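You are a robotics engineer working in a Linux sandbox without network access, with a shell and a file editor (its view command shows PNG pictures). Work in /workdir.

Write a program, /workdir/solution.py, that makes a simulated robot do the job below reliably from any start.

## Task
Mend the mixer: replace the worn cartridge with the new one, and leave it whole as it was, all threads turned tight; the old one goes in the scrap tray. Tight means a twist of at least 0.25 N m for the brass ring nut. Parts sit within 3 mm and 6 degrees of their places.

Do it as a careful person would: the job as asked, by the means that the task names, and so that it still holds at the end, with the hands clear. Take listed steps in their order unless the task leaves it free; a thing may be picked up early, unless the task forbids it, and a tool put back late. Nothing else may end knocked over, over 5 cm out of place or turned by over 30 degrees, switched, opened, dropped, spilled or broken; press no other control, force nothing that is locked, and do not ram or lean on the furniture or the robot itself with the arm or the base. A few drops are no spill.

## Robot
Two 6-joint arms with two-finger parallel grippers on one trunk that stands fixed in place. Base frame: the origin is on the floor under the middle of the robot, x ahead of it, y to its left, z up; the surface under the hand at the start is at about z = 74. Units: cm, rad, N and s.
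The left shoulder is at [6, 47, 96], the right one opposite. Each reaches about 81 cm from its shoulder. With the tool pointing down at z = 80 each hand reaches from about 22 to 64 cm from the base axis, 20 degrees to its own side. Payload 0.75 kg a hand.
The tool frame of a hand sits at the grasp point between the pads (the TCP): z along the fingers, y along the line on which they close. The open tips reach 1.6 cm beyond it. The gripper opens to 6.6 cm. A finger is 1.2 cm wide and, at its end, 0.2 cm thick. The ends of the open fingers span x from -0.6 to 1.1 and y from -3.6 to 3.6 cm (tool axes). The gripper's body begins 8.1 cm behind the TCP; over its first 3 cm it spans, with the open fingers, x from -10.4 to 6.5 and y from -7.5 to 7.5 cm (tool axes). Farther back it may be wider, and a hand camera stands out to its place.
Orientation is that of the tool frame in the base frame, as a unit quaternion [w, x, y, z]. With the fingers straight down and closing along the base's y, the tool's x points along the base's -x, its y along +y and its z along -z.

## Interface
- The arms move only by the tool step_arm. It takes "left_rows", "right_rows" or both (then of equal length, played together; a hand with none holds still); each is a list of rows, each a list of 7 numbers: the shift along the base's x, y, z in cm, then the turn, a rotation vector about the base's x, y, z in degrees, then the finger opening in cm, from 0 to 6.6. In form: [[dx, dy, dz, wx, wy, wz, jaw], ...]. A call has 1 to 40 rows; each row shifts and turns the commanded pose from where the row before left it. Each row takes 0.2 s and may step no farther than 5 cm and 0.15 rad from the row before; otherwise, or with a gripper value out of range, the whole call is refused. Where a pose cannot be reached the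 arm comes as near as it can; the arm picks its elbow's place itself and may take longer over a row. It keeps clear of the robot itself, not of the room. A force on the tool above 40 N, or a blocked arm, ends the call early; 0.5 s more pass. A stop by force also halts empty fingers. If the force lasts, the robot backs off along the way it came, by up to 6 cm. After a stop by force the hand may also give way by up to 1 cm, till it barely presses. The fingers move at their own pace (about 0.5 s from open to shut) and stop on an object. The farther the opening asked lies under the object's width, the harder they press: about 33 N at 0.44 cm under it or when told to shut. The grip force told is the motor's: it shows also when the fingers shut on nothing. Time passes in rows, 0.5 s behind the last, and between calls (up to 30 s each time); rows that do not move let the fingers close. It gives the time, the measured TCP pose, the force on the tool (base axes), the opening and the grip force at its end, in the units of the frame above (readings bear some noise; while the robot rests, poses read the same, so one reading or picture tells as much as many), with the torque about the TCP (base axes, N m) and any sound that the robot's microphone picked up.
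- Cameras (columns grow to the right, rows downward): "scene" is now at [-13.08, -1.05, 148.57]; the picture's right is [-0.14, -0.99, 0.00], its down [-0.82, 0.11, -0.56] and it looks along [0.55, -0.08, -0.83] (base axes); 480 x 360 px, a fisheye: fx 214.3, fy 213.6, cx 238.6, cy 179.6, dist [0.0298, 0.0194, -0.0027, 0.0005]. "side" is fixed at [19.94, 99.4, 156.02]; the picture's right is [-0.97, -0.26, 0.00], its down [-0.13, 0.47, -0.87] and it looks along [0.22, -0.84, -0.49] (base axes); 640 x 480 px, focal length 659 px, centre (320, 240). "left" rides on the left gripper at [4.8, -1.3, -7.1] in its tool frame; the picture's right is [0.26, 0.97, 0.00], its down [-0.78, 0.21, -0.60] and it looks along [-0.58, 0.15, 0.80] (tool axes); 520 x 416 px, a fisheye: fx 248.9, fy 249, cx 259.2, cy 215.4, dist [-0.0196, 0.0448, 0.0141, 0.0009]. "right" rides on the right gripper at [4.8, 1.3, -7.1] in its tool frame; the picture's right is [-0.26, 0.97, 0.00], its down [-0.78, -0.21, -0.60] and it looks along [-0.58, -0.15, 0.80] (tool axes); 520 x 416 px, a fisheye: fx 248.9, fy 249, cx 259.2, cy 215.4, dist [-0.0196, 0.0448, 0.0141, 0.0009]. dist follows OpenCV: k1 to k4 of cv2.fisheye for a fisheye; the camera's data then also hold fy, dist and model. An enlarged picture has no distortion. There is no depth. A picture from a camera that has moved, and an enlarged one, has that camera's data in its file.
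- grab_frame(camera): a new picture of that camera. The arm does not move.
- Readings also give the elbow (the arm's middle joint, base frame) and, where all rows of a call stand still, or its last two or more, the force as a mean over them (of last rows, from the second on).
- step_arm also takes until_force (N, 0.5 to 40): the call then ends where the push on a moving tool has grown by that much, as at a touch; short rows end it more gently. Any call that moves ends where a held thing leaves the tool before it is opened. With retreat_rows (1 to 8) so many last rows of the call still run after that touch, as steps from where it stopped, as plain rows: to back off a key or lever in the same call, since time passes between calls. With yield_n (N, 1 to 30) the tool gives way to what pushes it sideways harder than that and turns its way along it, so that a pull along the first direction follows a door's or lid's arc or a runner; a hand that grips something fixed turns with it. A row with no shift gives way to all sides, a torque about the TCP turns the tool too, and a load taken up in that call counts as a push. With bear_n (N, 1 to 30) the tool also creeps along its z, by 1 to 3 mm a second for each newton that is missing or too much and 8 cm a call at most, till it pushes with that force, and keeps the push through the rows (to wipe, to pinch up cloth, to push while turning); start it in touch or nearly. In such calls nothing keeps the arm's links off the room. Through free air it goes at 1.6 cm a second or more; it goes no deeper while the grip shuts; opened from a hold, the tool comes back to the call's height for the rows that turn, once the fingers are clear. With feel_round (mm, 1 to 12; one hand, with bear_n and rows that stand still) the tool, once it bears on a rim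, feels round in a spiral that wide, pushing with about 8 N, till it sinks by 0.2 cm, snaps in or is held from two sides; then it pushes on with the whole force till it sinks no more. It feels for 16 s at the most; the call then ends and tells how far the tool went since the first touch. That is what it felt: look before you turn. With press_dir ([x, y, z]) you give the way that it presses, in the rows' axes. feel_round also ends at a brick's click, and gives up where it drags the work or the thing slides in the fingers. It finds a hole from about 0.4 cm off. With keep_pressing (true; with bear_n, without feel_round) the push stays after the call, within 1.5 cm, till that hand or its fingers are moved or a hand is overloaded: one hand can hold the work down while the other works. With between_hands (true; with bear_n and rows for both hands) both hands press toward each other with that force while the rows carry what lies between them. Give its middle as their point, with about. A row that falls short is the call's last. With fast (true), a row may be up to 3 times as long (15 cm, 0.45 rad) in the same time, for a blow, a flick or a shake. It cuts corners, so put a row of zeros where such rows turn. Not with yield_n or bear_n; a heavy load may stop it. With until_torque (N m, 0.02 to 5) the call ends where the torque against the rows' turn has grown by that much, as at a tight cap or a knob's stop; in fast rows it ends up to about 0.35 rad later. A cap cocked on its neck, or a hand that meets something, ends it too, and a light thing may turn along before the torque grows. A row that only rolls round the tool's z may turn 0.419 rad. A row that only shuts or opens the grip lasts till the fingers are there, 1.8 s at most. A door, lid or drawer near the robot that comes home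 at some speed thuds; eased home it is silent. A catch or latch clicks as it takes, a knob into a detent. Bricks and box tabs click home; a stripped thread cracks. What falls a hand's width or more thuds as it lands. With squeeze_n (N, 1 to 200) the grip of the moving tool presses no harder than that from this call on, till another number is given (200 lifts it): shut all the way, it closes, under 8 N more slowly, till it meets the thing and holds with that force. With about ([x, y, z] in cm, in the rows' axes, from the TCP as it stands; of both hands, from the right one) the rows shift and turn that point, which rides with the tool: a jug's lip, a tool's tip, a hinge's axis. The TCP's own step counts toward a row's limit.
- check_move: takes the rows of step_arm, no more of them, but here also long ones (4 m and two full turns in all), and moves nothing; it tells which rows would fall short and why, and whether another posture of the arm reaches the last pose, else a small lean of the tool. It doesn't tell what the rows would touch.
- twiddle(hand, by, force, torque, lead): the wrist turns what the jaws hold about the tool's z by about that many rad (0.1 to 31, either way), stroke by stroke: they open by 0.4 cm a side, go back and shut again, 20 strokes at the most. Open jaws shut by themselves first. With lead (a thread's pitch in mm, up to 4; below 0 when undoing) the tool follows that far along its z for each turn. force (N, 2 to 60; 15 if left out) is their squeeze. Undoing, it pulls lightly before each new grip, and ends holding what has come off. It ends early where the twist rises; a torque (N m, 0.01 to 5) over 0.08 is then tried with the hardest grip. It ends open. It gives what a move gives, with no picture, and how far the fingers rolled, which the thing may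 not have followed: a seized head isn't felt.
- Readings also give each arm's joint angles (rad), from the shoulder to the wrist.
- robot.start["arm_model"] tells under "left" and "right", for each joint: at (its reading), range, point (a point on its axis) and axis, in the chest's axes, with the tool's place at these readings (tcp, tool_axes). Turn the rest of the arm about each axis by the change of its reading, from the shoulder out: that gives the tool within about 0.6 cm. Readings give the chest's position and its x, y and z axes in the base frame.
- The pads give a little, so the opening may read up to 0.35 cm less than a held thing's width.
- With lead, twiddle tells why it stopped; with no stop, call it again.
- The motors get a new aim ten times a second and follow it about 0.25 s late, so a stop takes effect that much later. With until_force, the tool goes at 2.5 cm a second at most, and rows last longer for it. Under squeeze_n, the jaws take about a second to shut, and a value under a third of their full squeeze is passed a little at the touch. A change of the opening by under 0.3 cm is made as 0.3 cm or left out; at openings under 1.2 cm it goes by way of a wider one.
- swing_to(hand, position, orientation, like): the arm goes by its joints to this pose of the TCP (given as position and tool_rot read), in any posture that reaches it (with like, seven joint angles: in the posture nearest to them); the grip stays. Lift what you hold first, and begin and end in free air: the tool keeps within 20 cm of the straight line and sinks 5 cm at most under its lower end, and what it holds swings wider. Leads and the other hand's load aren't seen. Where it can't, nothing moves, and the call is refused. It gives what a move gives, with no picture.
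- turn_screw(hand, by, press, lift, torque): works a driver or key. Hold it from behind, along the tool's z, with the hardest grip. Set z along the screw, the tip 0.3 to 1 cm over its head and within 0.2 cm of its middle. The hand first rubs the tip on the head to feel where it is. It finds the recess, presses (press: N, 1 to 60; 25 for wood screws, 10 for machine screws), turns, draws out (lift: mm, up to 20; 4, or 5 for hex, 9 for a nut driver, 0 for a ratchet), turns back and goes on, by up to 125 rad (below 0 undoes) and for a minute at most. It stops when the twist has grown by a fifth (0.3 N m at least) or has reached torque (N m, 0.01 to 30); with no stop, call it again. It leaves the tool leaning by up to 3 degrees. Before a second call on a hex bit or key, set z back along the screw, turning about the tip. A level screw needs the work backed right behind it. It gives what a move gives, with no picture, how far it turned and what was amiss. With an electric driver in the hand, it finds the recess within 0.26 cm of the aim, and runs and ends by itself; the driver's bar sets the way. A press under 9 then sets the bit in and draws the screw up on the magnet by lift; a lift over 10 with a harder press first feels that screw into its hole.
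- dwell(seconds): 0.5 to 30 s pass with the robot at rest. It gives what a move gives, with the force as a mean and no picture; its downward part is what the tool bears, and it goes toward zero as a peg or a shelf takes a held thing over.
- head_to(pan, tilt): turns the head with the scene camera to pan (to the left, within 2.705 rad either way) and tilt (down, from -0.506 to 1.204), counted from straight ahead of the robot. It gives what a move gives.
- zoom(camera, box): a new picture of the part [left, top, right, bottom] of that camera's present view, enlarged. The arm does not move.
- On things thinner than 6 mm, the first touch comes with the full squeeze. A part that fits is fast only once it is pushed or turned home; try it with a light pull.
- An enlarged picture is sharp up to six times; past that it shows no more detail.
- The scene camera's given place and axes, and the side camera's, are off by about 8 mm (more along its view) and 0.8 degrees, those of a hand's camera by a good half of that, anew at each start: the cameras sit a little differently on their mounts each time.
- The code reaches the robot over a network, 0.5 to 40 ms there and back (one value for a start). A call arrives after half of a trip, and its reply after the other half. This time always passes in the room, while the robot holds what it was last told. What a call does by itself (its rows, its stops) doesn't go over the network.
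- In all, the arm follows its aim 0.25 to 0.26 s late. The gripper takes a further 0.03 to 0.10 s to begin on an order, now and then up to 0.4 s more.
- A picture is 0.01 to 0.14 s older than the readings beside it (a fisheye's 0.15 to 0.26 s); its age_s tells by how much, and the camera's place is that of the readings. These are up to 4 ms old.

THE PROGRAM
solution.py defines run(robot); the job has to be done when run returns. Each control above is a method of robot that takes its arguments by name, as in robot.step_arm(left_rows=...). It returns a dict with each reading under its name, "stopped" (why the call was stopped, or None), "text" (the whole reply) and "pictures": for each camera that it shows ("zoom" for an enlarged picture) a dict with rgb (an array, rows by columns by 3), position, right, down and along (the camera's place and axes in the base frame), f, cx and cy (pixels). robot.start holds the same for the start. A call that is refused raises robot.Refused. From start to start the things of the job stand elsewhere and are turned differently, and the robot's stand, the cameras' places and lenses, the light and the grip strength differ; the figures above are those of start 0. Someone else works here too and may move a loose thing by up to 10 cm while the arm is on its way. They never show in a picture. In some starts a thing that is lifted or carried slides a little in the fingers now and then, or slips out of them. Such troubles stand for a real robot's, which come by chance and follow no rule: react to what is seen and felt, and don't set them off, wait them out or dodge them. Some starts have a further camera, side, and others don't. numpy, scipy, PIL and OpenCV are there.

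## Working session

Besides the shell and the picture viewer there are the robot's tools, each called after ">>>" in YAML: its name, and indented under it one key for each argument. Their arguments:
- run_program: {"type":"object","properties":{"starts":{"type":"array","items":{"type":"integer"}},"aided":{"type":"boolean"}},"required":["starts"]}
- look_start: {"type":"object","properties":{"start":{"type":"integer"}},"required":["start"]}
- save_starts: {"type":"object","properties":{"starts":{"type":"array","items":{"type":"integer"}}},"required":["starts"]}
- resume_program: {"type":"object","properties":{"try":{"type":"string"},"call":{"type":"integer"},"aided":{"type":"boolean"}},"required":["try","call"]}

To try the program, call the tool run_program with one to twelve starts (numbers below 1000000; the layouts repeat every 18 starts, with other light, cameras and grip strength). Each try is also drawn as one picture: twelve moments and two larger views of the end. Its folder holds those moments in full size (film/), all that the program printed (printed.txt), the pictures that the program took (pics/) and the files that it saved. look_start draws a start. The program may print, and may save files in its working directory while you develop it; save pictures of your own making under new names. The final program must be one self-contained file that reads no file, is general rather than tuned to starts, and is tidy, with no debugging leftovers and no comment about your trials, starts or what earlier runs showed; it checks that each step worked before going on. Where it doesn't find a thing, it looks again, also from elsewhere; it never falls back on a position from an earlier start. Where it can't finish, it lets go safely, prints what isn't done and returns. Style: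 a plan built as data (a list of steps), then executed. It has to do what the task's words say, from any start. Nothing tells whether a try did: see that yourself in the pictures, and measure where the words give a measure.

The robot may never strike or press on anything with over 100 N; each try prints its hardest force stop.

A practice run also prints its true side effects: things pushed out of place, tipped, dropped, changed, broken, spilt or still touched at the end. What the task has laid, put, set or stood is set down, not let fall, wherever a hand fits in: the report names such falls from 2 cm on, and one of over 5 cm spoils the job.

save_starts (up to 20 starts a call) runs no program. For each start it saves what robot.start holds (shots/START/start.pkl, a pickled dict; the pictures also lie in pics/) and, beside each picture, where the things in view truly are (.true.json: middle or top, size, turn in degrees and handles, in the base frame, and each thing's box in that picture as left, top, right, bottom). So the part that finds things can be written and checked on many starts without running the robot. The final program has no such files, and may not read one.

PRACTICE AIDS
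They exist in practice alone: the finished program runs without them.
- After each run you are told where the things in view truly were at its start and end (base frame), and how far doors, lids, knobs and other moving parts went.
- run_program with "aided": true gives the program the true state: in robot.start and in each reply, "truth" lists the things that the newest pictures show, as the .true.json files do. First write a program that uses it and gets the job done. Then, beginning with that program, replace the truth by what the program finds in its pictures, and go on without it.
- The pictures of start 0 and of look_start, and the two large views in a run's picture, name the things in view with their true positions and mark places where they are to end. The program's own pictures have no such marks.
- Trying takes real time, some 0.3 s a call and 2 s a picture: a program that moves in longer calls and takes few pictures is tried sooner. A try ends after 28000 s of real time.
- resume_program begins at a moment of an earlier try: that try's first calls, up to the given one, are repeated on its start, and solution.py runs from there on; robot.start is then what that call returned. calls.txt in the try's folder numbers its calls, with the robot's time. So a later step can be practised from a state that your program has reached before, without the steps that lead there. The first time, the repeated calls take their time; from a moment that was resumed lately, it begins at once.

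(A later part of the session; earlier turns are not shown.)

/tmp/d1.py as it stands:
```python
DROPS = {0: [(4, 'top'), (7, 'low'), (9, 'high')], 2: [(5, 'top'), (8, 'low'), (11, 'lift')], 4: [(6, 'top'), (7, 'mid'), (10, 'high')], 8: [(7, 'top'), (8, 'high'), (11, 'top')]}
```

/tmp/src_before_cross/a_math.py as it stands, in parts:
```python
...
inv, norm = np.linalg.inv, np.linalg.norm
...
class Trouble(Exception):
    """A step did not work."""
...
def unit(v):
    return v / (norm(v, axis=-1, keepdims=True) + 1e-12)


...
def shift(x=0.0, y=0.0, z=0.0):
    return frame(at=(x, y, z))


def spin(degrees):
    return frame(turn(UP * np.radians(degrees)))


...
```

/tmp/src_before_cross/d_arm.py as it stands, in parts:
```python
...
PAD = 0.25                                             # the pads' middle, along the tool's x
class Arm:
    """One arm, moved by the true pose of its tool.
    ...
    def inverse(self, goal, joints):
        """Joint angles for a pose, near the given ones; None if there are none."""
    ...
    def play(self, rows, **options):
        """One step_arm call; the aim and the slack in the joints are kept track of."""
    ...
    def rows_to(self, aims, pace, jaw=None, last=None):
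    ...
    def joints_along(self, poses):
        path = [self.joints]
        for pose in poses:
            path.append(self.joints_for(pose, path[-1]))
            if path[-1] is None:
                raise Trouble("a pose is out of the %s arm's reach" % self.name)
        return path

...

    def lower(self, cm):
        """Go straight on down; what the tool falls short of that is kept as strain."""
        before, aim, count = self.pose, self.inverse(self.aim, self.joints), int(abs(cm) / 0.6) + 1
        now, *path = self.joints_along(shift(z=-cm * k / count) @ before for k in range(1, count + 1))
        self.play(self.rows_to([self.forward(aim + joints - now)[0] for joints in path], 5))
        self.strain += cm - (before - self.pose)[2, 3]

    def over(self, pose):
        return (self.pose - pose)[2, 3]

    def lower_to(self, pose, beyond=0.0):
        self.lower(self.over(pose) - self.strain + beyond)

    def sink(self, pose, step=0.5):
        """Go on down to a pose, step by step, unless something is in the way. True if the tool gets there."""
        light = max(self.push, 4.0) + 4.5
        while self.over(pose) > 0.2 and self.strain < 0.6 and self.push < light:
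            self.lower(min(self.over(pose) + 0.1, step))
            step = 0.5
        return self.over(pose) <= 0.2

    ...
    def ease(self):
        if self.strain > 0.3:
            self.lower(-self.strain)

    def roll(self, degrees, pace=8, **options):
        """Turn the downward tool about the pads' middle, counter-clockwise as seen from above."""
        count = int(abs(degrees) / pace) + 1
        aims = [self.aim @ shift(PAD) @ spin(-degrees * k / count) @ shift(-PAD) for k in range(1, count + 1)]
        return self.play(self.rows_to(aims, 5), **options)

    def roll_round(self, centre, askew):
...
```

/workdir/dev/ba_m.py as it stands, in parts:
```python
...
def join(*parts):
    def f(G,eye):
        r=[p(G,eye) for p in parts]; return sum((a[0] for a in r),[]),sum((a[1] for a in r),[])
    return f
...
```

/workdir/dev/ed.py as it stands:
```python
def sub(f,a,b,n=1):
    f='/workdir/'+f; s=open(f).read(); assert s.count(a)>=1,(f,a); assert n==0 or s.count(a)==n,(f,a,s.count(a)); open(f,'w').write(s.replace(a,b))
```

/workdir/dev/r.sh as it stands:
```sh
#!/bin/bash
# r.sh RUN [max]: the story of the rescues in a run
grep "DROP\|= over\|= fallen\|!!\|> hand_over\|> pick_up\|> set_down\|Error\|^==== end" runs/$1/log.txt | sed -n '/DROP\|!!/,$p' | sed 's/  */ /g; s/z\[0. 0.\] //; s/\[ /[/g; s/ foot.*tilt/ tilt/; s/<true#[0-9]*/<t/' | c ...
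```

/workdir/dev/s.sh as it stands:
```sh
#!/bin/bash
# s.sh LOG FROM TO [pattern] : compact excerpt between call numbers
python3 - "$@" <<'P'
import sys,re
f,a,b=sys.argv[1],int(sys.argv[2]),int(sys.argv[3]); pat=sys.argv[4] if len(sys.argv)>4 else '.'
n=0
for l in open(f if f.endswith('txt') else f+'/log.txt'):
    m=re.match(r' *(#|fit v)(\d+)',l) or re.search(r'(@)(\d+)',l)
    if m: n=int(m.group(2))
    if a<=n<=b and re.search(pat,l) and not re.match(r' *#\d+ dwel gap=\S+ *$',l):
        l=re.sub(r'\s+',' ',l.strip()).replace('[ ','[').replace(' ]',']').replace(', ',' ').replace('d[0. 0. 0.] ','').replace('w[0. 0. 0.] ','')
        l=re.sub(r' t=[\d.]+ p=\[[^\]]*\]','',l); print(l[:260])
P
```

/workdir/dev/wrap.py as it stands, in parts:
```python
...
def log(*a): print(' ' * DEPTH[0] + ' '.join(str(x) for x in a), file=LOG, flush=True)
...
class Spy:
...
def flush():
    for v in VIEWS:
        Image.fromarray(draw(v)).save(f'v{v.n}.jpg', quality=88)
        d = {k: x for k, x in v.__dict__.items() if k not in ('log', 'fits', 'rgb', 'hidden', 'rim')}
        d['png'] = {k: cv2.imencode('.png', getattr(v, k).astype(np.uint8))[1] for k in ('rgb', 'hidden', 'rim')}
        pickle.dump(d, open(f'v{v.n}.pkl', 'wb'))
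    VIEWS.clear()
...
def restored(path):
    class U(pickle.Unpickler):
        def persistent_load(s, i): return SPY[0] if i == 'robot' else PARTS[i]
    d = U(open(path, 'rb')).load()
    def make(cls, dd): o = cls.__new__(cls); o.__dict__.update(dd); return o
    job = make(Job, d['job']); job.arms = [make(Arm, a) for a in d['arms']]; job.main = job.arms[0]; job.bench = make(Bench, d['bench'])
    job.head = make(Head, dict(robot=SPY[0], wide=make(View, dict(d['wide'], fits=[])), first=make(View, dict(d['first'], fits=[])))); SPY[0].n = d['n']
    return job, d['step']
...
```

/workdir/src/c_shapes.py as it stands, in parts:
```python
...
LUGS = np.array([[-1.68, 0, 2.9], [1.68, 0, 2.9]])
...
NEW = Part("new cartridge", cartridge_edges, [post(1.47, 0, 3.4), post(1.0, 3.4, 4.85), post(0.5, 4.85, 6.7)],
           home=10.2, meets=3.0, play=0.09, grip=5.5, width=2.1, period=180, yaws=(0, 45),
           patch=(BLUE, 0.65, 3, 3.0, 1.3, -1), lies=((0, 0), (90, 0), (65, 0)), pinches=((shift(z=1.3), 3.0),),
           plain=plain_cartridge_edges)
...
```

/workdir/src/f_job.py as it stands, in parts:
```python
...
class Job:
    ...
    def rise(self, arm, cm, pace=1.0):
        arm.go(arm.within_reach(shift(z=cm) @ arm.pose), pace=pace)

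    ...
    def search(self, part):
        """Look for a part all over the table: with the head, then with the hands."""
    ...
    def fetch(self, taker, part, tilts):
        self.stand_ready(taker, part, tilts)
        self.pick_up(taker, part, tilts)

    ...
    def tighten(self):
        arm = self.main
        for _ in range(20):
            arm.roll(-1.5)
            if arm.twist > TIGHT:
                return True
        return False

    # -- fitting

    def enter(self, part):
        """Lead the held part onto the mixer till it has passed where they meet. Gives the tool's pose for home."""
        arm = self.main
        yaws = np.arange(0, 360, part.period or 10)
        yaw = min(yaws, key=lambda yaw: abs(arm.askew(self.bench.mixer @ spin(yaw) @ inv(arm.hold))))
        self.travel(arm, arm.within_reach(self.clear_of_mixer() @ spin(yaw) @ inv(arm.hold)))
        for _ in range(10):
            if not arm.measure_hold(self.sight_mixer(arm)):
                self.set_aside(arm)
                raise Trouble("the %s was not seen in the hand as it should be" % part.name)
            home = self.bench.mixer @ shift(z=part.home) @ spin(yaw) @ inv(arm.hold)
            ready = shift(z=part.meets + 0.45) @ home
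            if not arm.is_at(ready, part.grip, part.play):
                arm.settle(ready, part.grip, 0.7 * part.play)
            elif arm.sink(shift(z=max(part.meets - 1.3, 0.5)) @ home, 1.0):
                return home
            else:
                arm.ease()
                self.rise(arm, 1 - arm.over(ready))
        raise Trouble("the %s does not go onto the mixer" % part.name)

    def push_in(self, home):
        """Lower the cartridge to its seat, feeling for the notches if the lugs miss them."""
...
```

```bash
cd /workdir; for r in 220 222; do echo == $r; grep -n -B7 "!! the .* slipped\|!! the cartridge" runs/045_start$r/log.txt | grep -v "dwel\|fit v" | sed 's/  */ /g; s/ t=[0-9.]*//; s/Tz=[-0-9.]*//' | cut -c1-200; dev/r.sh 045_start$r 30; done
```

```text
== 220
939- = sight lever [ 30.19 -22.7 74. ] z[0. 0.] yaw -59.7 <true#521 [30.7, -26.2, 75.9] foot 74.0 yaw -60.0 tilt 0>
940- #522 r n5 d[-0.12 -0.01 -2.94] w[0.2 0.2 0.1] p=[29.14, -23.28, 76.07] F=[0.4, -0.1, 3.0]  gap=6.29 gf=0.0 
941- = z 76.03 strain 0.03
942- #523 r n2 d[0. 0. 0.] w[0. 0. 0.] p=[29.11, -23.31, 75.99] F=[-2.0, -1.7, 5.5]  gap=4.08 gf=33.4 
943- > rise right 3.50 @523
944- #524 r n5 d[0.53 0.4 4.4 ] w[ 1. -1.4 -0.2] p=[29.16, -23.48, 79.55] F=[-0.2, -0.8, 0.8]  gap=0.0 gf=26.1 stopped in row 5 (right hand): the held thing left the tool; the commanded pose is now th
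945: !! the lever slipped out of the hand
 !! the lever slipped out of the hand
 = over 0.73 [29.54 -22.32 74.04] lean 0 <t [30.5, -25.4, 75.9] tilt 0>
 > pick_up right lever (0,) @535
==== end @601 t=988.4
== 222
377- = place True err [ 2.8 0.4 -0.7 -7.3 -1.5 4. ] [-1.23 -0.06 -0.17] tool [ 46.59 -21.37 92.56] z[0.1 0.2] yaw 30.1
378- #210 r n5 d[ 0. -0.05 -2.86] w[-0.2 -0. -0.6] p=[46.99, -22.14, 90.23] F=[1.2, 0.3, 5.1]  gap=6.52 gf=0.0 
379- = z 89.85 strain 0.15
380- #211 r n2 d[0. 0. 0.] w[0. 0. 0.] p=[47.07, -22.26, 90.15] F=[3.9, 1.4, 7.4]  gap=1.96 gf=33.1 
381- > rise right 4.90 pace=0.50 @211
382- #212 r n15 d[0.08 0.12 6.34] w[ 1. -1.3 1. ] p=[46.84, -22.28, 94.65] F=[2.5, 1.3, -7.1]  gap=0.8 gf=33.4 
383: !! the worn cartridge slipped out of the hand
--
846- = hold new cartridge [-0.18 -0.03 6.12] z[0.9 0.1] yaw -168.4 at [ 46.18 -21.5 87.29] z[ 0.2 -0.1] yaw -34.0 <true#449 [46.8, -22.0, 90.7] foot 87.3 yaw 146.0 tilt 0>
847- > settle right [ 46.17 -21.38 93.77] z[ 0.8 -0.4] yaw 157.0 5.50 0.06 @449
848- #450 r n4 d[0.9 0.15 6.1 ] w[ 2.7 -2.9 -0.3] p=[47.39, -21.96, 98.37] F=[2.3, 1.2, -5.7]  gap=1.94 gf=32.8 
849- #451 r n9 d[-1.67 -0.54 -5.54] w[-2.8 2.7 -0.2] p=[45.92, -22.67, 94.46] F=[0.1, 0.1, 4.0]  gap=1.94 gf=33.0 
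850- #452 r n13 d[ 0.6 0.37 -0.38] w[-0.2 0.3 -0.2] p=[46.44, -22.1, 94.12] F=[1.4, 0.3, 3.9]  gap=0.8 gf=33.1 
851: !! the new cartridge slipped out of the hand
--
992- #514 r n7 d[-0.01 0.04 0. ] w[ 0.7 -0.8 8.9] p=[46.37, -22.58, 90.7] F=[3.0, 2.6, 6.6]  gap=1.94 gf=33.0 
993- #515 r n1 d[0.01 0.01 0.05] w[0. 0. 0.] p=[46.37, -22.58, 90.7] F=[2.3, 0.5, 3.5]  gap=1.94 gf=33.1 
994- = z 90.35 strain 0.63 [ 46.25 -21.44 84.64] z[-1.2 -0.4] yaw -30.0
995- #516 r n9 d[ 0.02 -0.05 -0.01] w[ -0.9 1.1 -11.9] p=[46.29, -22.56, 90.59] F=[5.6, 2.7, 4.1]  gap=1.94 gf=32.7 
996- #517 r n1 d[0.01 0.01 0.09] w[0. 0. 0.] p=[46.28, -22.56, 90.59] F=[-1.4, -1.0, -0.4]  gap=1.94 gf=33.2 
997- = z 90.26 strain 0.54 [ 46.19 -21.48 84.55] z[-1.2 -0.1] yaw -38.9
998- #518 r n5 d[-0.01 0.02 0. ] w[ 0.4 -0.6 6. ] p=[46.29, -22.6, 90.57] F=[10.2, 6.9, 4.8]  gap=1.94 gf=33.2 
999: !! the cartridge's lugs do not go into the notches
--
1057- #547 r n5 d[ 0.01 -0.02 -0. ] w[-0.9 0.4 -5.9] p=[46.32, -22.48, 90.78] F=[5.9, 3.1, 6.3]  gap=1.94 gf=33.1 
1058- #548 r n1 d[0.02 0.01 0.16] w[0. 0. 0.] p=[46.31, -22.47, 90.77] F=[-1.4, -0.7, 3.4]  gap=1.94 gf=33.0 
1059- = z 90.36 strain 0.62 [ 46.26 -21.47 84.63] z[-1.1 -0.3] yaw -35.8
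1060- #549 r n7 d[-0.01 0.04 0. ] w[ 1.4 -0.6 8.9] p=[46.32, -22.48, 90.75] F=[2.7, 2.6, 4.2]  gap=1.94 gf=33.8 
1061- #550 r n1 d[0. 0. 0.02] w[0. 0. 0.] p=[46.32, -22.48, 90.75] F=[3.1, 2.5, 4.1]  gap=1.94 gf=33.2 
1062- = z 90.34 strain 0.60 [ 46.22 -21.42 84.6 ] z[-0.7 -0.6] yaw -29.2
1063- #551 r n9 d[ 0.02 -0.05 -0.01] w[ -1.9 0.8 -11.8] p=[45.46, -22.52, 90.68] F=[-4.8, -3.7, -1.7]  gap=0.0 gf=25.7 stopped in row 9 (right hand): the held thing left the tool; the commanded pose i
1064: !! the new cartridge slipped out of the hand
 !! the worn cartridge slipped out of the hand
 = over 0.11 [43.5 -16.02 79.33] lean 4 <t [47.0, -22.0, 88.2] tilt 0>
 = over 0.45 [46.35 -21.48 84.83] lean 0 <t [47.0, -22.0, 88.2] tilt 0>
 > pick_up right worn cartridge (0,) @230
 > set_down right [34.74 1.75 74. ] yaw 0.0 @243
 > pick_up left worn cartridge [0, 15, 28] @263
 > set_down left [45.07 9.72 74.4 ] yaw 15.0 @301
 > pick_up right new cartridge [28] @310
 > set_down right [46.74 -5.45 74. ] yaw 30.0 @347
 > pick_up right new cartridge (0,) @366
 !! the new cartridge slipped out of the hand
 = over 0.00 [40.81 6.2 76.46] lean 87 <t [47.0, -21.9, 88.2] tilt 0>
 = over 0.44 [46.35 -21.39 84.82] lean 0 <t [47.0, -21.9, 88.2] tilt 0>
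 > pick_up right new cartridge (0,) @470
 !! the cartridge's lugs do not go into the notches
 !! the new cartridge slipped out of the hand
 = over 0.00 [40.98 5.11 75.87] lean 87 <t [47.0, -22.0, 87.6] tilt 0>
 = over 0.47 [46.32 -21.47 84.25] lean 0 <t [47.0, -22.0, 87.6] tilt 0>
 = over 0.00 [42.96 -13.07 80.38] lean 91 <t [47.0, -22.0, 87.6] tilt 0>
 = over 0.00 [33.76 -38.11 74.93] lean 86 <t [47.0, -22.0, 87.6] tilt 0>
 = over 0.00 [39.38 -5.36 75.88] lean 6 <t [47.0, -22.0, 87.6] tilt 0>
 = over 0.00 [64.4 -24.99 75.29] lean 84 <t [47.0, -22.0, 87.6] tilt 0>
 > pick_up right new cartridge (0,) @593
 > pick_up right ring nut (0, 15, 28) @666
 > pick_up right dome cover (0, 15, 28) @781
 > pick_up right lever (0,) @828
==== end @889 t=1476.9
```

```bash
cd /workdir; dev/s.sh runs/045_start222 384 452 "= hold\|= miss\|= z\|> rise\|= place" | sed 's/<true#[0-9]*/<t/' | head -5;  dev/s.sh runs/045_start222 384 520 "= hold|= miss|= z|> rise|!!|> push" | sed 's/<true#[0-9]*/<t/; s/new cartridge//' | cut -c1-170
```

```text
= hold  [-0.16 -0.04 5.51] z[-0.3 0.1] yaw -164.8 at [46.62 -5.4 77.38] z[0.2 0.3] yaw 29.7 <t [47.5 -5.9 80.8] foot 77.4 yaw -150.0 tilt 0>
= hold  [-0.15 -0.04 5.53] z[-0.2 0.1] yaw -165.3 at [47.91 -20.65 90.7] z[-1.3 1.5] yaw -34.5 <t [48.5 -21.1 94.1] foot 90.6 yaw 146.0 tilt 2>
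= miss [-0.02 -0.06 -0.08] 0.48
= hold  [-0.14 -0.03 5.55] z[-0.2 0.1] yaw -165.4 at [46.26 -21.52 87.51] z[0.3 0.3] yaw -34.9 <t [46.9 -22.1 90.9] foot 87.5 yaw 145.0 tilt 0>
= miss [0.14 -0.06 0.04] 0.25
= hold  [-0.15 -0.04 5.56] z[-0.1 0.1] yaw -165.5 at [46.45 -21.51 87.58] z[0.2 0.2] yaw -34.5 <t [47.1 -22.1 91.0] foot 87.6 yaw 146.0 tilt 0>
= miss [0.01 0.05 0.09] 0.29
= hold  [-0.16 -0.03 5.68] z[0.2 0.] yaw -169.0 at [46.31 -21.4 87.5] z[0.4 -0.] yaw -30.9 <t [47.0 -21.9 90.9] foot 87.5 yaw 148.0 tilt 0>
= miss [-0.07 -0.02 -0.17] 0.18
= hold  [-0.18 -0.04 5.89] z[0.7 0.1] yaw -167.8 at [46.17 -21.4 87.1] z[0.8 -0.4] yaw -35.9 <t [46.9 -22.0 90.5] foot 87.1 yaw 144.0 tilt 1>
= miss [-0.12 -0.04 -0.03] 0.13
= hold  [-0.18 -0.03 6.12] z[0.9 0.1] yaw -168.4 at [46.18 -21.5 87.29] z[0.2 -0.1] yaw -34.0 <t [46.8 -22.0 90.7] foot 87.3 yaw 146.0 tilt 0>
!! the  slipped out of the hand
> rise right 4.31 @453
= miss [0.07 0.02 -0.2] 0.18
= z 90.56 strain 0.24
> rise right 4.28 pace=0.50 @481
= hold  [-0.14 -0.21 5.69] z[1.1 1.3] yaw -123.7 at [46.58 -21.15 89.42] z[1.4 0.3] yaw -26.0 <t [47.3 -21.7 92.8] foot 89.4 yaw 154.0 tilt 1>
= miss [0.03 -0.05 -0.09] 0.16
= hold  [-0.14 -0.21 5.73] z[1.1 1.3] yaw -123.6 at [46.32 -21.56 87.42] z[0.2 0.2] yaw -34.6 <t [47.0 -22.1 90.9] foot 87.4 yaw 145.0 tilt 0>
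= miss [-0.01 -0.04 0.06] 0.19
= hold  [-0.14 -0.21 5.72] z[1. 1.3] yaw -123.6 at [46.31 -21.51 87.63] z[-0.2 0.] yaw -34.5 <t [47.0 -22.1 91.1] foot 87.7 yaw 145.0 tilt 0>
= z 92.58 strain 0.22 [46.29 -21.51 86.86] z[-0.4 -0.1] yaw -34.6
= z 92.08 strain 0.23 [46.26 -21.51 86.36] z[-0.5 -0.2] yaw -34.5
= z 91.67 strain 0.32 [46.22 -21.53 85.95] z[-0.5 -0.2] yaw -34.4
> push_in [46.11 -21.55 89.92] z[1.6 0.5] yaw -158.2 @505
= z 91.20 strain 0.35 [46.22 -21.54 85.48] z[-0.5 -0.2] yaw -34.4
= z 90.81 strain 0.46 [46.23 -21.54 85.09] z[-0.8 -0.2] yaw -34.6
= z 90.62 strain 0.77 [46.26 -21.48 84.9] z[-1. -0.4] yaw -34.7
= z 90.61 strain 0.89 [46.28 -21.47 84.9] z[-1.2 -0.4] yaw -34.7
= z 90.49 strain 0.77 [46.27 -21.46 84.78] z[-1.2 -0.5] yaw -32.3
= z 90.41 strain 0.68 [46.27 -21.49 84.69] z[-1.3 -0.4] yaw -37.3
= z 90.35 strain 0.63 [46.25 -21.44 84.64] z[-1.2 -0.4] yaw -30.0
= z 90.26 strain 0.54 [46.19 -21.48 84.55] z[-1.2 -0.1] yaw -38.9
!! the cartridge's lugs do not go into the notches
= z 90.23 strain 0.01 [46.13 -21.5 84.51] z[-0.8 -0.3] yaw -35.2
> rise right 5.00 @519
```

```bash
cd /workdir; grep "= mixer" runs/045_start222/log.txt; dev/s.sh runs/045_start222 504 660 "= hold|= miss|= z|> rise|!!|> push|#5[01]|#54|> check" | sed 's/<true#[0-9]*/<t/; s/new cartridge//; s/gap=.*//' | cut -c1-150 | head -90
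```

```text
 = mixer [ 46.34 -21.45  74.  ] z[0. 0.] yaw -34.6 <true#7 [47.0, -22.0, 87.2] foot 85.2 yaw -35.0 tilt 0> ['17.6/-179', '16.7/-88', '16.5/1']
#504 r n1 d[-0.06 -0.05 -0.48] w[-0. -0. -0.1] F=[2.4 2.2 4.6] Tz=-0.01 
= z 92.08 strain 0.23 [46.26 -21.51 86.36] z[-0.5 -0.2] yaw -34.5
#505 r n1 d[-0.06 -0.05 -0.48] w[-0. -0. -0.1] F=[2.9 2.0 5.3] Tz=0.02 
= z 91.67 strain 0.32 [46.22 -21.53 85.95] z[-0.5 -0.2] yaw -34.4
> push_in [46.11 -21.55 89.92] z[1.6 0.5] yaw -158.2 @505
#506 r n1 d[-0.06 -0.05 -0.48] w[-0. -0. -0.1] F=[3.4 1.4 5.2] Tz=0.02 
= z 91.20 strain 0.35 [46.22 -21.54 85.48] z[-0.5 -0.2] yaw -34.4
#507 r n1 d[-0.06 -0.05 -0.48] w[-0. -0. -0.1] F=[7.0 4.5 6.6] Tz=0.1 
= z 90.81 strain 0.46 [46.23 -21.54 85.09] z[-0.8 -0.2] yaw -34.6
#508 r n1 d[-0.06 -0.05 -0.48] w[-0.1 -0. -0.1] F=[8.0 4.3 12.5] Tz=0.08 
= z 90.62 strain 0.77 [46.26 -21.48 84.9] z[-1. -0.4] yaw -34.7
#509 r n1 d[-0.02 -0.01 -0.12] w[-0. -0. -0.] F=[7.8 4.0 13.3] Tz=0.05 
= z 90.61 strain 0.89 [46.28 -21.47 84.9] z[-1.2 -0.4] yaw -34.7
#510 r n3 d[-0. 0.01 0.] w[0.2 -0.3 3.] F=[1.1 0.3 7.3] Tz=-0.06 
#511 r n1 d[0.01 0.01 0.09] F=[-4.9 -1.8 5.6] Tz=-0.05 
= z 90.49 strain 0.77 [46.27 -21.46 84.78] z[-1.2 -0.5] yaw -32.3
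#512 r n5 d[0.01 -0.02 -0.] w[-0.4 0.6 -6.] F=[-3.2 -1.8 4.1] Tz=0.08 
#513 r n1 d[0.01 0.01 0.08] F=[-0.7 -0.5 5.1] Tz=0.08 
= z 90.41 strain 0.68 [46.27 -21.49 84.69] z[-1.3 -0.4] yaw -37.3
#514 r n7 d[-0.01 0.04 0.] w[0.7 -0.8 8.9] F=[3.0 2.6 6.6] Tz=-0.17 
#515 r n1 d[0.01 0.01 0.05] F=[2.3 0.5 3.5] Tz=-0.17 
= z 90.35 strain 0.63 [46.25 -21.44 84.64] z[-1.2 -0.4] yaw -30.0
#516 r n9 d[0.02 -0.05 -0.01] w[-0.9 1.1 -11.9] F=[5.6 2.7 4.1] Tz=0.2 
#517 r n1 d[0.01 0.01 0.09] F=[-1.4 -1.0 -0.4] Tz=0.24 
= z 90.26 strain 0.54 [46.19 -21.48 84.55] z[-1.2 -0.1] yaw -38.9
#518 r n5 d[-0.01 0.02 0.] w[0.4 -0.6 6.] F=[10.2 6.9 4.8] Tz=0.0 
!! the cartridge's lugs do not go into the notches
#519 r n1 d[0.06 0.05 0.52] w[0.1 0. 0.1] F=[-0.8 0.4 -5.1] Tz=-0.1 
= z 90.23 strain 0.01 [46.13 -21.5 84.51] z[-0.8 -0.3] yaw -35.2
> rise right 5.00 @519
= hold  [-0.17 -0.24 5.71] z[-1.5 -2.8] yaw -124.0 at [46.97 -21.16 89.51] z[-4.5 -2.2] yaw -34.1 <t [47.4 -21.8 92.9] foot 89.4 yaw 147.0 tilt 5>
= miss [0.05 0.02 0.12] 0.38
= hold  [-0.16 -0.23 5.74] z[-1.6 -2.7] yaw -125.0 at [46.35 -21.45 87.62] z[0.1 0.4] yaw -33.6 <t [47.0 -22.0 91.0] foot 87.6 yaw 146.0 tilt 0>
= z 92.55 strain 0.20 [46.28 -21.48 86.81] z[-0.1 0.3] yaw -33.3
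= z 92.10 strain 0.24 [46.28 -21.52 86.36] z[-0.2 0.1] yaw -33.2
#540 r n1 d[-0.06 -0.04 -0.48] w[-0. -0. -0.1] F=[4.2 2.3 4.5] Tz=0.04 
= z 91.63 strain 0.27 [46.23 -21.54 85.89] z[-0.4 0.1] yaw -33.1
> push_in [46.07 -21.55 89.94] z[-2.9 -1.3] yaw -159.6 @540
#541 r n1 d[-0.06 -0.04 -0.48] w[-0. -0. -0.1] F=[4.8 3.0 4.4] Tz=0.04 
= z 91.19 strain 0.33 [46.21 -21.55 85.46] z[-0.6 -0.] yaw -32.8
#542 r n1 d[-0.06 -0.04 -0.48] w[-0. -0. -0.1] F=[7.7 5.7 6.1] Tz=0.06 
= z 90.83 strain 0.47 [46.2 -21.56 85.1] z[-0.7 -0.2] yaw -33.2
#543 r n1 d[-0.06 -0.04 -0.48] w[-0. -0. -0.1] F=[7.7 4.3 9.6] Tz=0.06 
= z 90.59 strain 0.73 [46.26 -21.53 84.86] z[-1. -0.3] yaw -33.1
#544 r n1 d[-0.01 -0.01 -0.11] w[-0. -0. -0.] F=[6.3 3.6 8.4] Tz=0.08 
= z 90.57 strain 0.83 [46.26 -21.53 84.84] z[-1. -0.3] yaw -33.1
#545 r n3 d[-0. 0.01 0.] w[0.5 -0.2 3.] F=[0.6 -0.9 5.0] Tz=-0.06 
#546 r n1 d[0. 0. 0.03] F=[3.5 2.4 7.1] Tz=0.0 
= z 90.53 strain 0.80 [46.26 -21.51 84.8] z[-0.9 -0.5] yaw -30.7
#547 r n5 d[0.01 -0.02 -0.] w[-0.9 0.4 -5.9] F=[5.9 3.1 6.3] Tz=0.15 
#548 r n1 d[0.02 0.01 0.16] F=[-1.4 -0.7 3.4] Tz=0.09 
= z 90.36 strain 0.62 [46.26 -21.47 84.63] z[-1.1 -0.3] yaw -35.8
#549 r n7 d[-0.01 0.04 0.] w[1.4 -0.6 8.9] F=[2.7 2.6 4.2] Tz=-0.21 
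= z 90.34 strain 0.60 [46.22 -21.42 84.6] z[-0.7 -0.6] yaw -29.2
!! the  slipped out of the hand
> rise right 5.00 @552
= miss [0.08 -0. 0.03] 0.16
= z 89.87 strain 0.13
> rise right 4.85 pace=0.50 @610
= hold  [0.16 0.32 5.36] z[-1.6 -2.8] yaw -114.6 at [46.55 -21.25 89.02] z[-2.8 -1.3] yaw -35.0 <t [47.1 -21.9 92.4] foot 88.9 yaw 145.0 tilt 3>
= miss [0.03 -0.04 -0.01] 0.18
= hold  [0.15 0.34 5.4] z[-1.5 -2.9] yaw -113.1 at [46.32 -21.52 87.47] z[0. 0.1] yaw -36.0 <t [47.0 -22.1 90.9] foot 87.5 yaw 146.0 tilt 0>
= miss [-0.05 -0.02 0.15] 0.10
= hold  [0.18 0.33 5.39] z[-1.1 -3.] yaw -119.1 at [46.24 -21.42 87.71] z[0.6 -0.6] yaw -28.6 <t [46.9 -22.0 91.2] foot 87.7 yaw 151.0 tilt 1>
= miss [-0.04 0.01 0.18] 0.40
= hold  [0.21 0.32 5.93] z[-1.1 -1.8] yaw -123.2 at [46.17 -21.56 87.21] z[0.7 1.1] yaw -30.0 <t [46.9 -22.1 90.6] foot 87.2 yaw 150.0 tilt 1>
= miss [-0. 0. -0.12] 0.13
= hold  [0.21 0.32 5.91] z[-1.1 -1.8] yaw -123.2 at [46.27 -21.47 87.5] z[0.2 -0.] yaw -34.5 <t [46.9 -22.0 90.9] foot 87.5 yaw 146.0 tilt 0>
= z 92.60 strain 0.19 [46.31 -21.44 86.69] z[0.2 -0.] yaw -34.3
= z 92.14 strain 0.23 [46.28 -21.4 86.23] z[0.3 0.1] yaw -34.3
= z 91.68 strain 0.20 [46.27 -21.45 85.77] z[0.3 0.2] yaw -34.3
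> push_in [46.7 -21.31 90.11] z[-1.9 -0.8] yaw -157.8 @654
= z 91.15 strain 0.17 [46.24 -21.44 85.24] z[0.4 0.2] yaw -34.3
= z 90.60 strain 0.12 [46.28 -21.39 84.69] z[0.3 0.1] yaw -34.4
= z 90.16 strain 0.18 [46.28 -21.4 84.25] z[0.3 0.1] yaw -34.3
= z 90.07 strain 0.26 [46.28 -21.4 84.16] z[0.3 0.1] yaw -34.3
> rise right 4.00 @659
> check_seat  @660
```

```bash
cd /workdir; cat > dev/pushes.py <<'E'
import re,glob,sys,numpy as np
np.set_printoptions(precision=2,suppress=True,linewidth=200)
num=lambda s:np.array([float(x) for x in s.split()])
for f in sorted(glob.glob('/workdir/runs/'+sys.argv[1]+'/log.txt')):
    L=open(f).read().split('\n'); m=next((re.search(r'\[(.*?)\].*?yaw (\S+)',l) for l in L if '= mixer' in l),None)
    if not m: continue
    ax,yaw=num(m.group(1)),float(m.group(2)); c,s=np.cos(np.radians(yaw)),np.sin(np.radians(yaw))
    for i,l in enumerate(L):
        if '> push_in' in l:
            j=i
            while '= hold' not in L[j]: j-=1
            k=i+1
            while k<len(L) and not re.search('> let_go|!!|> rise',L[k]): k+=1
            out=[]; turned=0
            for l2 in L[j:k]:
                m=re.search(r'(?:at|strain \S+) \[(.*?)\] z\[(.*?)\] yaw (\S+)',l2)
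                if re.search(r'#\d+ r n[2-9]\d* d\[ ?-?0\.0',l2): turned+=1
                if m and not turned:
                    p=num(m.group(1))-ax+np.r_[np.radians(num(m.group(2)))*2.4,0]; out.append((p[2]-10.2,-s*p[0]+c*p[1],(float(m.group(3))-yaw+90)%180-90))
            o=np.array(out); at=o[np.argmin(abs(o[:,0]-0.9))]
            print(f.split('/')[-2],f'y0 {o[0,1]:+.2f} y@lugs {at[1]:+.2f} yaw {at[2]:+.1f} end {o[-1,0]:.2f} wiggles {turned}','FAIL' if '!!' in L[k] else '')
E
python3 dev/pushes.py "0[34][589]_*"; python3 dev/pushes.py "044_*"
```

```text
035_start14 y0 -0.06 y@lugs -0.00 yaw +0.1 end -0.04 wiggles 0 
038_start0 y0 +0.03 y@lugs +0.06 yaw -0.3 end 2.49 wiggles 1 
038_start1 y0 -0.03 y@lugs -0.03 yaw +0.0 end 3.38 wiggles 2 
038_start11 y0 -0.00 y@lugs +0.21 yaw +1.5 end 0.04 wiggles 0 
038_start2 y0 -0.05 y@lugs -0.01 yaw -0.3 end 2.33 wiggles 1 
038_start3 y0 -0.01 y@lugs +0.07 yaw +0.2 end 2.33 wiggles 1 
038_start4 y0 -0.03 y@lugs -0.03 yaw -0.1 end 3.29 wiggles 2 
038_start5 y0 -0.07 y@lugs -0.07 yaw +0.4 end 3.39 wiggles 4 
038_start6 y0 +0.02 y@lugs +0.02 yaw -0.1 end 3.39 wiggles 2 
038_start8 y0 +0.00 y@lugs +0.00 yaw -0.3 end 3.37 wiggles 6 
038_start9 y0 +0.00 y@lugs +0.00 yaw -0.1 end 3.38 wiggles 2 
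039_start109 y0 -0.01 y@lugs -0.01 yaw -0.1 end 3.40 wiggles 2 
039_start109 y0 +0.05 y@lugs +0.05 yaw +0.2 end 3.29 wiggles 4 
039_start109 y0 +0.02 y@lugs +0.02 yaw +0.2 end 3.42 wiggles 2 
039_start109 y0 -0.01 y@lugs -0.01 yaw +0.4 end 3.41 wiggles 4 
039_start112 y0 -0.06 y@lugs -0.06 yaw +0.2 end 3.37 wiggles 1 
039_start114 y0 -0.04 y@lugs -0.04 yaw +0.0 end 3.36 wiggles 1 
039_start115 y0 -0.03 y@lugs -0.03 yaw +0.4 end 3.39 wiggles 2 
039_start116 y0 -0.00 y@lugs -0.00 yaw -0.3 end 3.43 wiggles 1 
039_start118 y0 -0.02 y@lugs -0.02 yaw -0.2 end -0.06 wiggles 0 
045_start216 y0 -0.03 y@lugs +0.07 yaw -0.6 end -0.04 wiggles 0 
045_start217 y0 -0.06 y@lugs -0.06 yaw +0.2 end 3.36 wiggles 1 
045_start218 y0 +0.02 y@lugs +0.02 yaw +1.0 end 3.61 wiggles 1 
045_start219 y0 -0.04 y@lugs -0.04 yaw +0.1 end 3.36 wiggles 1 
045_start220 y0 -0.01 y@lugs -0.01 yaw +0.1 end 3.29 wiggles 1 
045_start221 y0 -0.05 y@lugs -0.05 yaw -1.0 end 3.32 wiggles 1 
045_start222 y0 -0.07 y@lugs -0.16 yaw +0.0 end 0.58 wiggles 4 FAIL
045_start222 y0 +0.02 y@lugs -0.19 yaw +1.4 end 0.60 wiggles 3 FAIL
045_start222 y0 -0.05 y@lugs -0.03 yaw +0.3 end -0.04 wiggles 0 
045_start223 y0 -0.03 y@lugs -0.05 yaw -0.4 end -0.12 wiggles 0 
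045_start224 y0 +0.02 y@lugs +0.02 yaw +0.1 end 3.34 wiggles 1 
045_start225 y0 -0.03 y@lugs -0.03 yaw -0.1 end 3.33 wiggles 1 
045_start226 y0 -0.04 y@lugs -0.04 yaw -0.2 end 3.31 wiggles 1 
045_start227 y0 -0.02 y@lugs -0.02 yaw +0.0 end 3.34 wiggles 1 
044_start2 y0 -0.05 y@lugs -0.05 yaw -0.1 end 3.23 wiggles 1 
044_start8 y0 -0.03 y@lugs -0.04 yaw -0.6 end -0.05 wiggles 0 
```

```bash
cd /workdir; python3 - <<'E'
exec(open('dev/ed.py').read())
sub('dev/pushes.py',"""if re.search(r'#\\d+ r n[2-9]\\d* d\\[ ?-?0\\.0',l2): turned+=1""","""w=re.search(r'#\\d+ r .* w\\[(.*?)\\]',l2); turned+=bool(w and abs(num(w.group(1))[2])>2)""")
E
python3 dev/pushes.py "0[34][589]_*" | awk '{printf "%s | ", $0; if (NR%2==0) print ""}' | sed 's/_start/-/g; s/wiggles/w/g'
```

```text
035-14 y0 -0.06 y@lugs -0.00 yaw +0.1 end -0.04 w 0  | 038-0 y0 +0.03 y@lugs -0.01 yaw -0.4 end -0.01 w 0  | 
038-1 y0 -0.03 y@lugs -0.16 yaw +0.3 end 0.00 w 0  | 038-11 y0 -0.00 y@lugs +0.21 yaw +1.5 end 0.04 w 0  | 
038-2 y0 -0.05 y@lugs +0.07 yaw -0.5 end -0.05 w 0  | 038-3 y0 -0.01 y@lugs +0.08 yaw +0.2 end -0.05 w 0  | 
038-4 y0 -0.03 y@lugs +0.08 yaw +0.5 end -0.07 w 0  | 038-5 y0 -0.07 y@lugs +0.12 yaw +0.9 end 0.56 w 2  | 
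038-6 y0 +0.02 y@lugs +0.02 yaw +0.2 end -0.04 w 0  | 038-8 y0 +0.00 y@lugs +0.52 yaw +0.2 end 1.97 w 4  | 
038-9 y0 +0.00 y@lugs +0.03 yaw +0.3 end -0.05 w 0  | 039-109 y0 -0.01 y@lugs -0.03 yaw -0.4 end 0.58 w 1  | 
039-109 y0 +0.05 y@lugs +0.07 yaw -0.2 end 0.57 w 3  | 039-109 y0 +0.02 y@lugs -0.04 yaw -0.1 end 0.01 w 1  | 
039-109 y0 -0.01 y@lugs -0.02 yaw +0.2 end 0.49 w 3  | 039-112 y0 -0.06 y@lugs -0.07 yaw +0.3 end -0.05 w 0  | 
039-114 y0 -0.04 y@lugs -0.01 yaw +0.2 end -0.07 w 0  | 039-115 y0 -0.03 y@lugs -0.06 yaw +0.6 end 0.45 w 1  | 
039-116 y0 -0.00 y@lugs -0.10 yaw -0.5 end -0.05 w 0  | 039-118 y0 -0.02 y@lugs -0.02 yaw -0.2 end -0.06 w 0  | 
045-216 y0 -0.03 y@lugs +0.07 yaw -0.6 end -0.04 w 0  | 045-217 y0 -0.06 y@lugs -0.04 yaw +0.2 end -0.04 w 0  | 
045-218 y0 +0.02 y@lugs +0.08 yaw +1.0 end -0.08 w 0  | 045-219 y0 -0.04 y@lugs -0.00 yaw +0.1 end -0.09 w 0  | 
045-220 y0 -0.01 y@lugs +0.05 yaw +0.5 end -0.05 w 0  | 045-221 y0 -0.05 y@lugs +0.02 yaw -1.3 end -0.06 w 0  | 
045-222 y0 -0.07 y@lugs -0.16 yaw +0.0 end 0.70 w 5 FAIL | 045-222 y0 +0.02 y@lugs -0.19 yaw +1.4 end 0.64 w 4 FAIL | 
045-222 y0 -0.05 y@lugs -0.03 yaw +0.3 end -0.04 w 0  | 045-223 y0 -0.03 y@lugs -0.05 yaw -0.4 end -0.12 w 0  | 
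045-224 y0 +0.02 y@lugs -0.08 yaw +0.1 end -0.03 w 0  | 045-225 y0 -0.03 y@lugs +0.03 yaw -0.1 end 0.49 w 3  | 
045-226 y0 -0.04 y@lugs +0.00 yaw -0.1 end -0.06 w 0  | 045-227 y0 -0.02 y@lugs -0.05 yaw +0.3 end -0.05 w 0  | 
```

```bash
cd /workdir; cp -r src /tmp/src_before_sink; cat > /tmp/e4.py <<'E'
exec(open('dev/ed.py').read())
F='src/d_arm.py'
sub(F,'''    def lower(self, cm):
        """Go straight on down; what the tool falls short of that is kept as strain."""
        before, aim, count = self.pose, self.inverse(self.aim, self.joints), int(abs(cm) / 0.6) + 1
        now, *path = self.joints_along(shift(z=-cm * k / count) @ before for k in range(1, count + 1))
''','''    def lower(self, cm, aside=(0, 0)):
        """Go on down, and perhaps a little aside; what the tool falls short of that is kept as strain."""
        before, aim, count = self.pose, self.inverse(self.aim, self.joints), int(abs(cm) / 0.6) + 1
        now, *path = self.joints_along(shift(*np.r_[aside, -cm] * k / count) @ before for k in range(1, count + 1))
''')
sub(F,'''    def sink(self, pose, step=0.5):
        """Go on down to a pose, step by step, unless something is in the way. True if the tool gets there."""
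        light = max(self.push, 4.0) + 4.5
        while self.over(pose) > 0.2 and self.strain < 0.6 and self.push < light:
            self.lower(min(self.over(pose) + 0.1, step))
''','''    def aside(self, pose, tip):
        """The level way from a point so far along the tool to its place in a pose; a short piece of it at most."""
        way = ((pose - self.pose) @ [0, 0, tip, 1])[:2]
        return unit(way) * np.clip(norm(way) - 0.02, 0, 0.15)

    def sink(self, pose, tip=0.0, step=0.5):
        """Go on down to a pose, step by step, unless something is in the way. True if the tool gets there."""
        light = max(self.push, 4.0) + 4.5
        while self.over(pose) > 0.2 and self.strain < 0.6 and self.push < light:
            self.lower(min(self.over(pose) + 0.1, step), 0.7 * self.aside(pose, tip))
''')
sub(F,'''        count = int(abs(degrees) / pace) + 1
        aims = [self.aim @ shift(PAD) @ spin(-degrees * k / count) @ shift(-PAD) for k in range(1, count + 1)]
        return self.play(self.rows_to(aims, 5), **options)
''','''        before, count = self.pose, int(abs(degrees) / pace) + 1
        aims = [self.aim @ shift(PAD) @ spin(-degrees * k / count) @ shift(-PAD) for k in range(1, count + 1)]
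        reply = self.play(self.rows_to(aims, 5), **options)
        self.strain = max(self.strain + self.over(before), 0)
        return reply
''')
F='src/f_job.py'
sub(F,'@ home, 1.0):','@ home, part.grip, 1.0):')
sub(F,'''        arm = self.main
        arm.sink(home)
        for degrees in (3, -6, 9, -12, 6):
            if arm.over(home) > 0.22:
                arm.lower_to(home, 0.2)
                arm.roll(degrees, 1.5)
        if arm.over(home) > 0.22:
            raise Trouble("the cartridge's lugs do not go into the notches")
        arm.lower_to(home, 0.3)
''','''        arm, tip = self.main, NEW.grip - LUGS[0, 2]
        for degrees in (3, -6, 7, -8, 9, -10, 5, 0):
            if arm.sink(home, tip):
                return arm.lower_to(home, 0.3)
            arm.lower(0.45 - arm.strain, 1.5 * arm.aside(home, tip))
            arm.roll(degrees, 1.5)
        raise Trouble("the cartridge's lugs do not go into the notches")
''')
E
python3 /tmp/e4.py; cat > dev/ins.py <<'E'

# dev: repeated insertions with a wrong idea of the hold
BIAS = [(0, 0), (0.07, 0), (-0.07, 0), (0, 3), (0, -3), (0.07, 2.5), (-0.07, 2.5), (0.07, -2.5), (-0.07, -2.5), (0.11, 0), (-0.11, 0), (0, 0)]
def run(robot):
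    SPY[0] = Spy(robot); job, k = restored(CK); arm = job.main
    job.fetch(arm, NEW, (0,)); mh = Arm.measure_hold; out = []
    for dy, dyaw in BIAS:
        def biased(s, v):
            s.hold = s.true; r = mh(s, v); s.true = s.hold; s.hold = s.hold @ shift(y=dy) @ spin(dyaw); return r
        arm.true = getattr(arm, 'true', arm.hold); Arm.measure_hold = biased
        log('==== trial', dy, dyaw)
        try:
            home = job.enter(NEW); n = SPY[0].n; job.push_in(home); out.append(f'ok{SPY[0].n - n}')
        except Trouble as e:
            out.append('FAIL ' + str(e)[:25])
            if not arm.held: break
        arm.ease(); job.rise(arm, 5, 0.5)
    print(' '.join(out)); flush()
E
ls runs/045_start225/ck* runs/045_start219/ck* | tr '\n' ' '; echo "CK='/workdir/runs/045_start225/ck272.pkl'" > /tmp/d1.py; ./build.sh dev/wrap.py dev/ins.py /tmp/d1.py
```

```text
runs/045_start219/ck0.pkl runs/045_start219/ck107.pkl runs/045_start219/ck12.pkl runs/045_start219/ck200.pkl runs/045_start219/ck278.pkl runs/045_start219/ck365.pkl runs/045_start219/ck38.pkl runs/045_start219/ck485.pkl runs/045_start219/ck534.pkl runs/045_start219/ck596.pkl runs/045_start219/ck69.pkl runs/045_start219/ck7.pkl runs/045_start219/ck9.pkl runs/045_start225/ck0.pkl runs/045_start225/ck105.pkl runs/045_start225/ck11.pkl runs/045_start225/ck194.pkl runs/045_start225/ck272.pkl runs/045_start225/ck33.pkl runs/045_start225/ck373.pkl runs/045_start225/ck462.pkl runs/045_start225/ck63.pkl runs/045_start225/ck7.pkl runs/045_start225/ck9.pkl 
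```

>>> resume_program:
  try: "045_start225"
  call: 272
  aided: true

```text
start 225: the program ran to its end; ended at 974 s after 330 calls; force stops 0; side effects: mixer cartridge is still touched; mixer cartridge does not stay where it was left; picture: runs/047_start225/film.png
truly, at the start (base frame, cm): new cartridge middle [47.6, -2.9, 77.4], turned 107.0 degrees; dome cover middle [47.0, -17.0, 87.2], turned -125.0 degrees; mixer lever middle [49.6, -18.8, 91.4], turned -125.0 degrees; scrap tray top [51.5, 9.3, 74.4], turned -88.0 degrees; scrap tray middle [51.5, 9.3, 75.2], turned -88.0 degrees
truly, at the end (base frame, cm): new cartridge middle [47.0, -16.9, 90.5], turned 53.0 degrees; brass ring nut middle [34.3, -16.9, 75.0], turned 96.0 degrees; dome cover middle [37.8, 0.9, 76.0], turned -105.0 degrees; mixer lever middle [36.2, -31.7, 75.9], turned -150.0 degrees; worn cartridge middle [50.4, 10.2, 77.8], turned -92.0 degrees; scrap tray top [51.5, 9.3, 74.4], turned -88.0 degrees; scrap tray middle [51.5, 9.3, 75.2], turned -88.0 degrees; tap leaflet middle [69.3, 9.6, 87.3], turned -91.0 degrees; fork grid middle [68.5, -45.5, 75.3], turned 0.0 degrees
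ok5 FAIL the new cartridge does no ok7 ok4 ok10 ok5 FAIL the new cartridge slipped
```

```bash
cd /workdir; awk '/==== trial/{n++} n==2' runs/047_start225/log.txt | grep "trial\|= hold\|= z\|= miss\|!!" | sed 's/  */ /g; s/<true#[0-9]*/<t/; s/new cartridge//' | cut -c1-150 | head -24; echo; awk '/==== trial/{n++} n==7' runs/047_start225/log.txt | grep "trial\|= hold\|= z\|= miss\|!!\|#.* r n" | sed 's/  */ /g; s/<true#[0-9]*/<t/; s/new cartridge//; s/t=.*F=/F=/' | cut -c1-150 | tail -30; grep "= mixer" runs/045_start225/log.txt
```

```text
==== trial 0.07 0
 = hold  [0.17 0.26 5.61] z[-0.1 -0.3] yaw -123.9 at [ 46.27 -17.95 89.26] z[-0.8 -0.5] yaw -29.0 <t [47.1, -16.9, 92.7] foot 89.3 yaw 146.0 tilt 1>
 = miss [-0.06 0.01 -0.01] 0.12
 = hold  [0.14 0.27 5.66] z[-0.1 -0.3] yaw -117.1 at [ 46.05 -18.16 87.5 ] z[0.2 0.2] yaw -41.8 <t [46.9, -17.1, 90.9] foot 87.5 yaw 140.0 tilt 0>
 = miss [-0.02 -0.04 -0.1 ] 0.06
 = hold  [0.15 0.28 5.64] z[-0.1 -0.3] yaw -118.3 at [ 46.08 -18.2 87.53] z[0. 0.1] yaw -33.9 <t [46.9, -17.1, 91.0] foot 87.6 yaw 146.0 tilt 0>
 = miss [0.02 0.04 0.06] 0.09
 = hold  [0.17 0.27 5.65] z[-0. -0.2] yaw -120.4 at [ 46.12 -18.08 87.63] z[-0. 0.] yaw -32.9 <t [47.0, -17.0, 91.0] foot 87.6 yaw 147.0 tilt 0>
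 = miss [-0.06 -0.03 -0.03] 0.17
 = hold  [0.19 0.27 5.65] z[-0.1 -0.2] yaw -126.1 at [ 46.05 -18.18 87.59] z[-0.1 0.1] yaw -29.2 <t [46.9, -17.1, 91.0] foot 87.6 yaw 145.0 tilt 0>
 = miss [ 0.02 -0.03 0.05] 0.30
 = hold  [0.16 0.28 5.69] z[-0. -0.2] yaw -120.5 at [ 46.13 -18.21 87.6 ] z[0.1 0.1] yaw -40.9 <t [47.0, -17.1, 91.0] foot 87.6 yaw 140.0 tilt 0>
 = miss [-0.05 -0.03 -0.12] 0.29
 = hold  [0.19 0.27 5.65] z[-0.1 -0.2] yaw -125.9 at [ 46.02 -18.17 87.49] z[ 0.2 -0.1] yaw -29.6 <t [46.9, -17.1, 90.9] foot 87.5 yaw 145.0 tilt 0>
 = miss [ 0.05 -0.03 0.02] 0.55
 = hold  [0.16 0.28 5.65] z[-0.1 -0.2] yaw -120.7 at [ 46.13 -18.17 87.61] z[ 0.2 -0.2] yaw -40.6 <t [47.0, -17.1, 91.0] foot 87.6 yaw 140.0 tilt 0>
 = miss [-0.04 0. 0.05] 0.11
 = hold  [0.19 0.26 5.66] z[-0.1 -0.2] yaw -126.5 at [ 45.98 -18.18 87.51] z[0.2 0.1] yaw -29.2 <t [46.8, -17.1, 90.9] foot 87.5 yaw 145.0 tilt 0>
 = miss [-0.04 -0. 0.02] 0.38
 = hold  [0.16 0.26 5.65] z[-0.1 -0.2] yaw -120.7 at [ 46.05 -18.14 87.63] z[ 0.3 -0.3] yaw -40.6 <t [46.9, -17.1, 91.1] foot 87.6 yaw 140.0 tilt 0>
 = miss [-0.14 0.06 -0. ] 0.19
 !! the  does not go onto the mixer

==== trial -0.07 2.5
 #595 r n2 d[ 0.11 -0.04 1.73] w[ 1.2 -1.6 -0.6] F=[-6.2, -3.6, -5.6] Tz=-0.05 gap=1.94 gf=33.2 
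 = hold  [0.34 0.59 6.32] z[ -6.8 -12.9] yaw -123.7 at [ 46.41 -17.96 89.47] z[-2.7 -1.1] yaw -37.7 <t [47.1, -16.9, 92.9] foot 89.4 yaw 143.0 tilt 3>
 #600 r n3 d[ 0.12 -0.59 3.28] w[0.5 0.7 0.2] F=[-21.1, -12.1, -7.8] Tz=-0.08 gap=1.94 gf=32.7 
 #601 r n13 d[ 0.01 0.87 -6.25] w[-2.3 2.9 0.7] F=[-4.2, -1.6, 1.4] Tz=0.07 gap=1.94 gf=33.5 
 #602 r n17 d[-0.02 -0.06 -0.09] w[-0. 0.2 0. ] F=[3.4, 0.6, 4.9] Tz=0.05 gap=1.1 gf=33.1 
 !! the  slipped out of the hand
 = mixer [ 46.15 -18.09  74.  ] z[0. 0.] yaw -35.0 <true#7 [47.0, -17.0, 87.2] foot 85.2 yaw -35.0 tilt 0> ['17.3/180', '16.4/-89', '11.5/-1']
```

```bash
cd /workdir; awk '/==== trial/{n++} n==2' runs/047_start225/log.txt | grep "fit v.*cartr\|= hold" | sed 's/  */ /g; s/<true#[0-9]*/<t/; s/new cartridge//' | cut -c1-90 | sed -n 16,35p
```

```text
 fit v383  n161 sc91 sh0.57 wh0.55 d[ 0. 0. -0.12] [-0.5 0.7 2.1]
 fit v383  n161 sc90 sh0.57 wh0.55 d[0.01 0.01 0.42] [-0.7 0.8 1.9]
 fit v383  n163 sc83 sh0.56 wh0.54 d[0.02 0.02 0.97] [-0.9 0.9 1.7]
 fit v384  n182 sc86 sh0.47 wh0.46 d[-0.01 -0. 0.11] [ 0.5 -0.7 0.1]
 = hold  [0.17 0.27 5.65] z[-0. -0.2] yaw -120.4 at [ 46.12 -18.08 87.63] z[-0. 0.] yaw -3
 fit v389  n160 sc94 sh0.59 wh0.57 d[ 0.01 0.01 -0.1 ] [-0.3 0.7 0.3]
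 fit v389  n162 sc93 sh0.59 wh0.57 d[0.02 0.02 0.45] [-0.4 0.8 0.2]
 fit v389  n183 sc58 sh0.32 wh0.31 d[ 0.21 0.31 -0.05] [ 3.9 -2.2 1.5]
 fit v390  n182 sc87 sh0.49 wh0.47 d[-0.01 -0.03 0.1 ] [ 0.3 -0.7 5.4]
 = hold  [0.19 0.27 5.65] z[-0.1 -0.2] yaw -126.1 at [ 46.05 -18.18 87.59] z[-0.1 0.1] yaw
 fit v396  n163 sc95 sh0.59 wh0.57 d[ 0. 0.02 -0.1 ] [-0.5 0.8 -5.2]
 fit v396  n163 sc93 sh0.59 wh0.57 d[0.01 0.02 0.47] [-0.5 0.9 -5.3]
 fit v396  n159 sc72 sh0.50 wh0.48 d[0.05 0.04 0.88] [-0.9 1.1 0.7]
 fit v397  n183 sc88 sh0.49 wh0.47 d[ 0. -0.02 0.07] [ 0.4 -0.7 -0.4]
 = hold  [0.16 0.28 5.69] z[-0. -0.2] yaw -120.5 at [ 46.13 -18.21 87.6 ] z[0.1 0.1] yaw -
 fit v405  n162 sc92 sh0.57 wh0.55 d[ 0.01 0.03 -0.06] [-0.2 0.6 0.3]
 fit v405  n160 sc89 sh0.57 wh0.55 d[0.01 0.04 0.49] [-0.3 0.7 0.2]
 fit v405  n196 sc60 sh0.31 wh0.30 d[-0.12 0.14 -0.03] [ 2.5 -0.4 1. ]
 fit v406  n181 sc87 sh0.49 wh0.47 d[-0.01 -0.02 0.1 ] [ 0.3 -0.6 5.1]
 = hold  [0.19 0.27 5.65] z[-0.1 -0.2] yaw -125.9 at [ 46.02 -18.17 87.49] z[ 0.2 -0.1] ya
```

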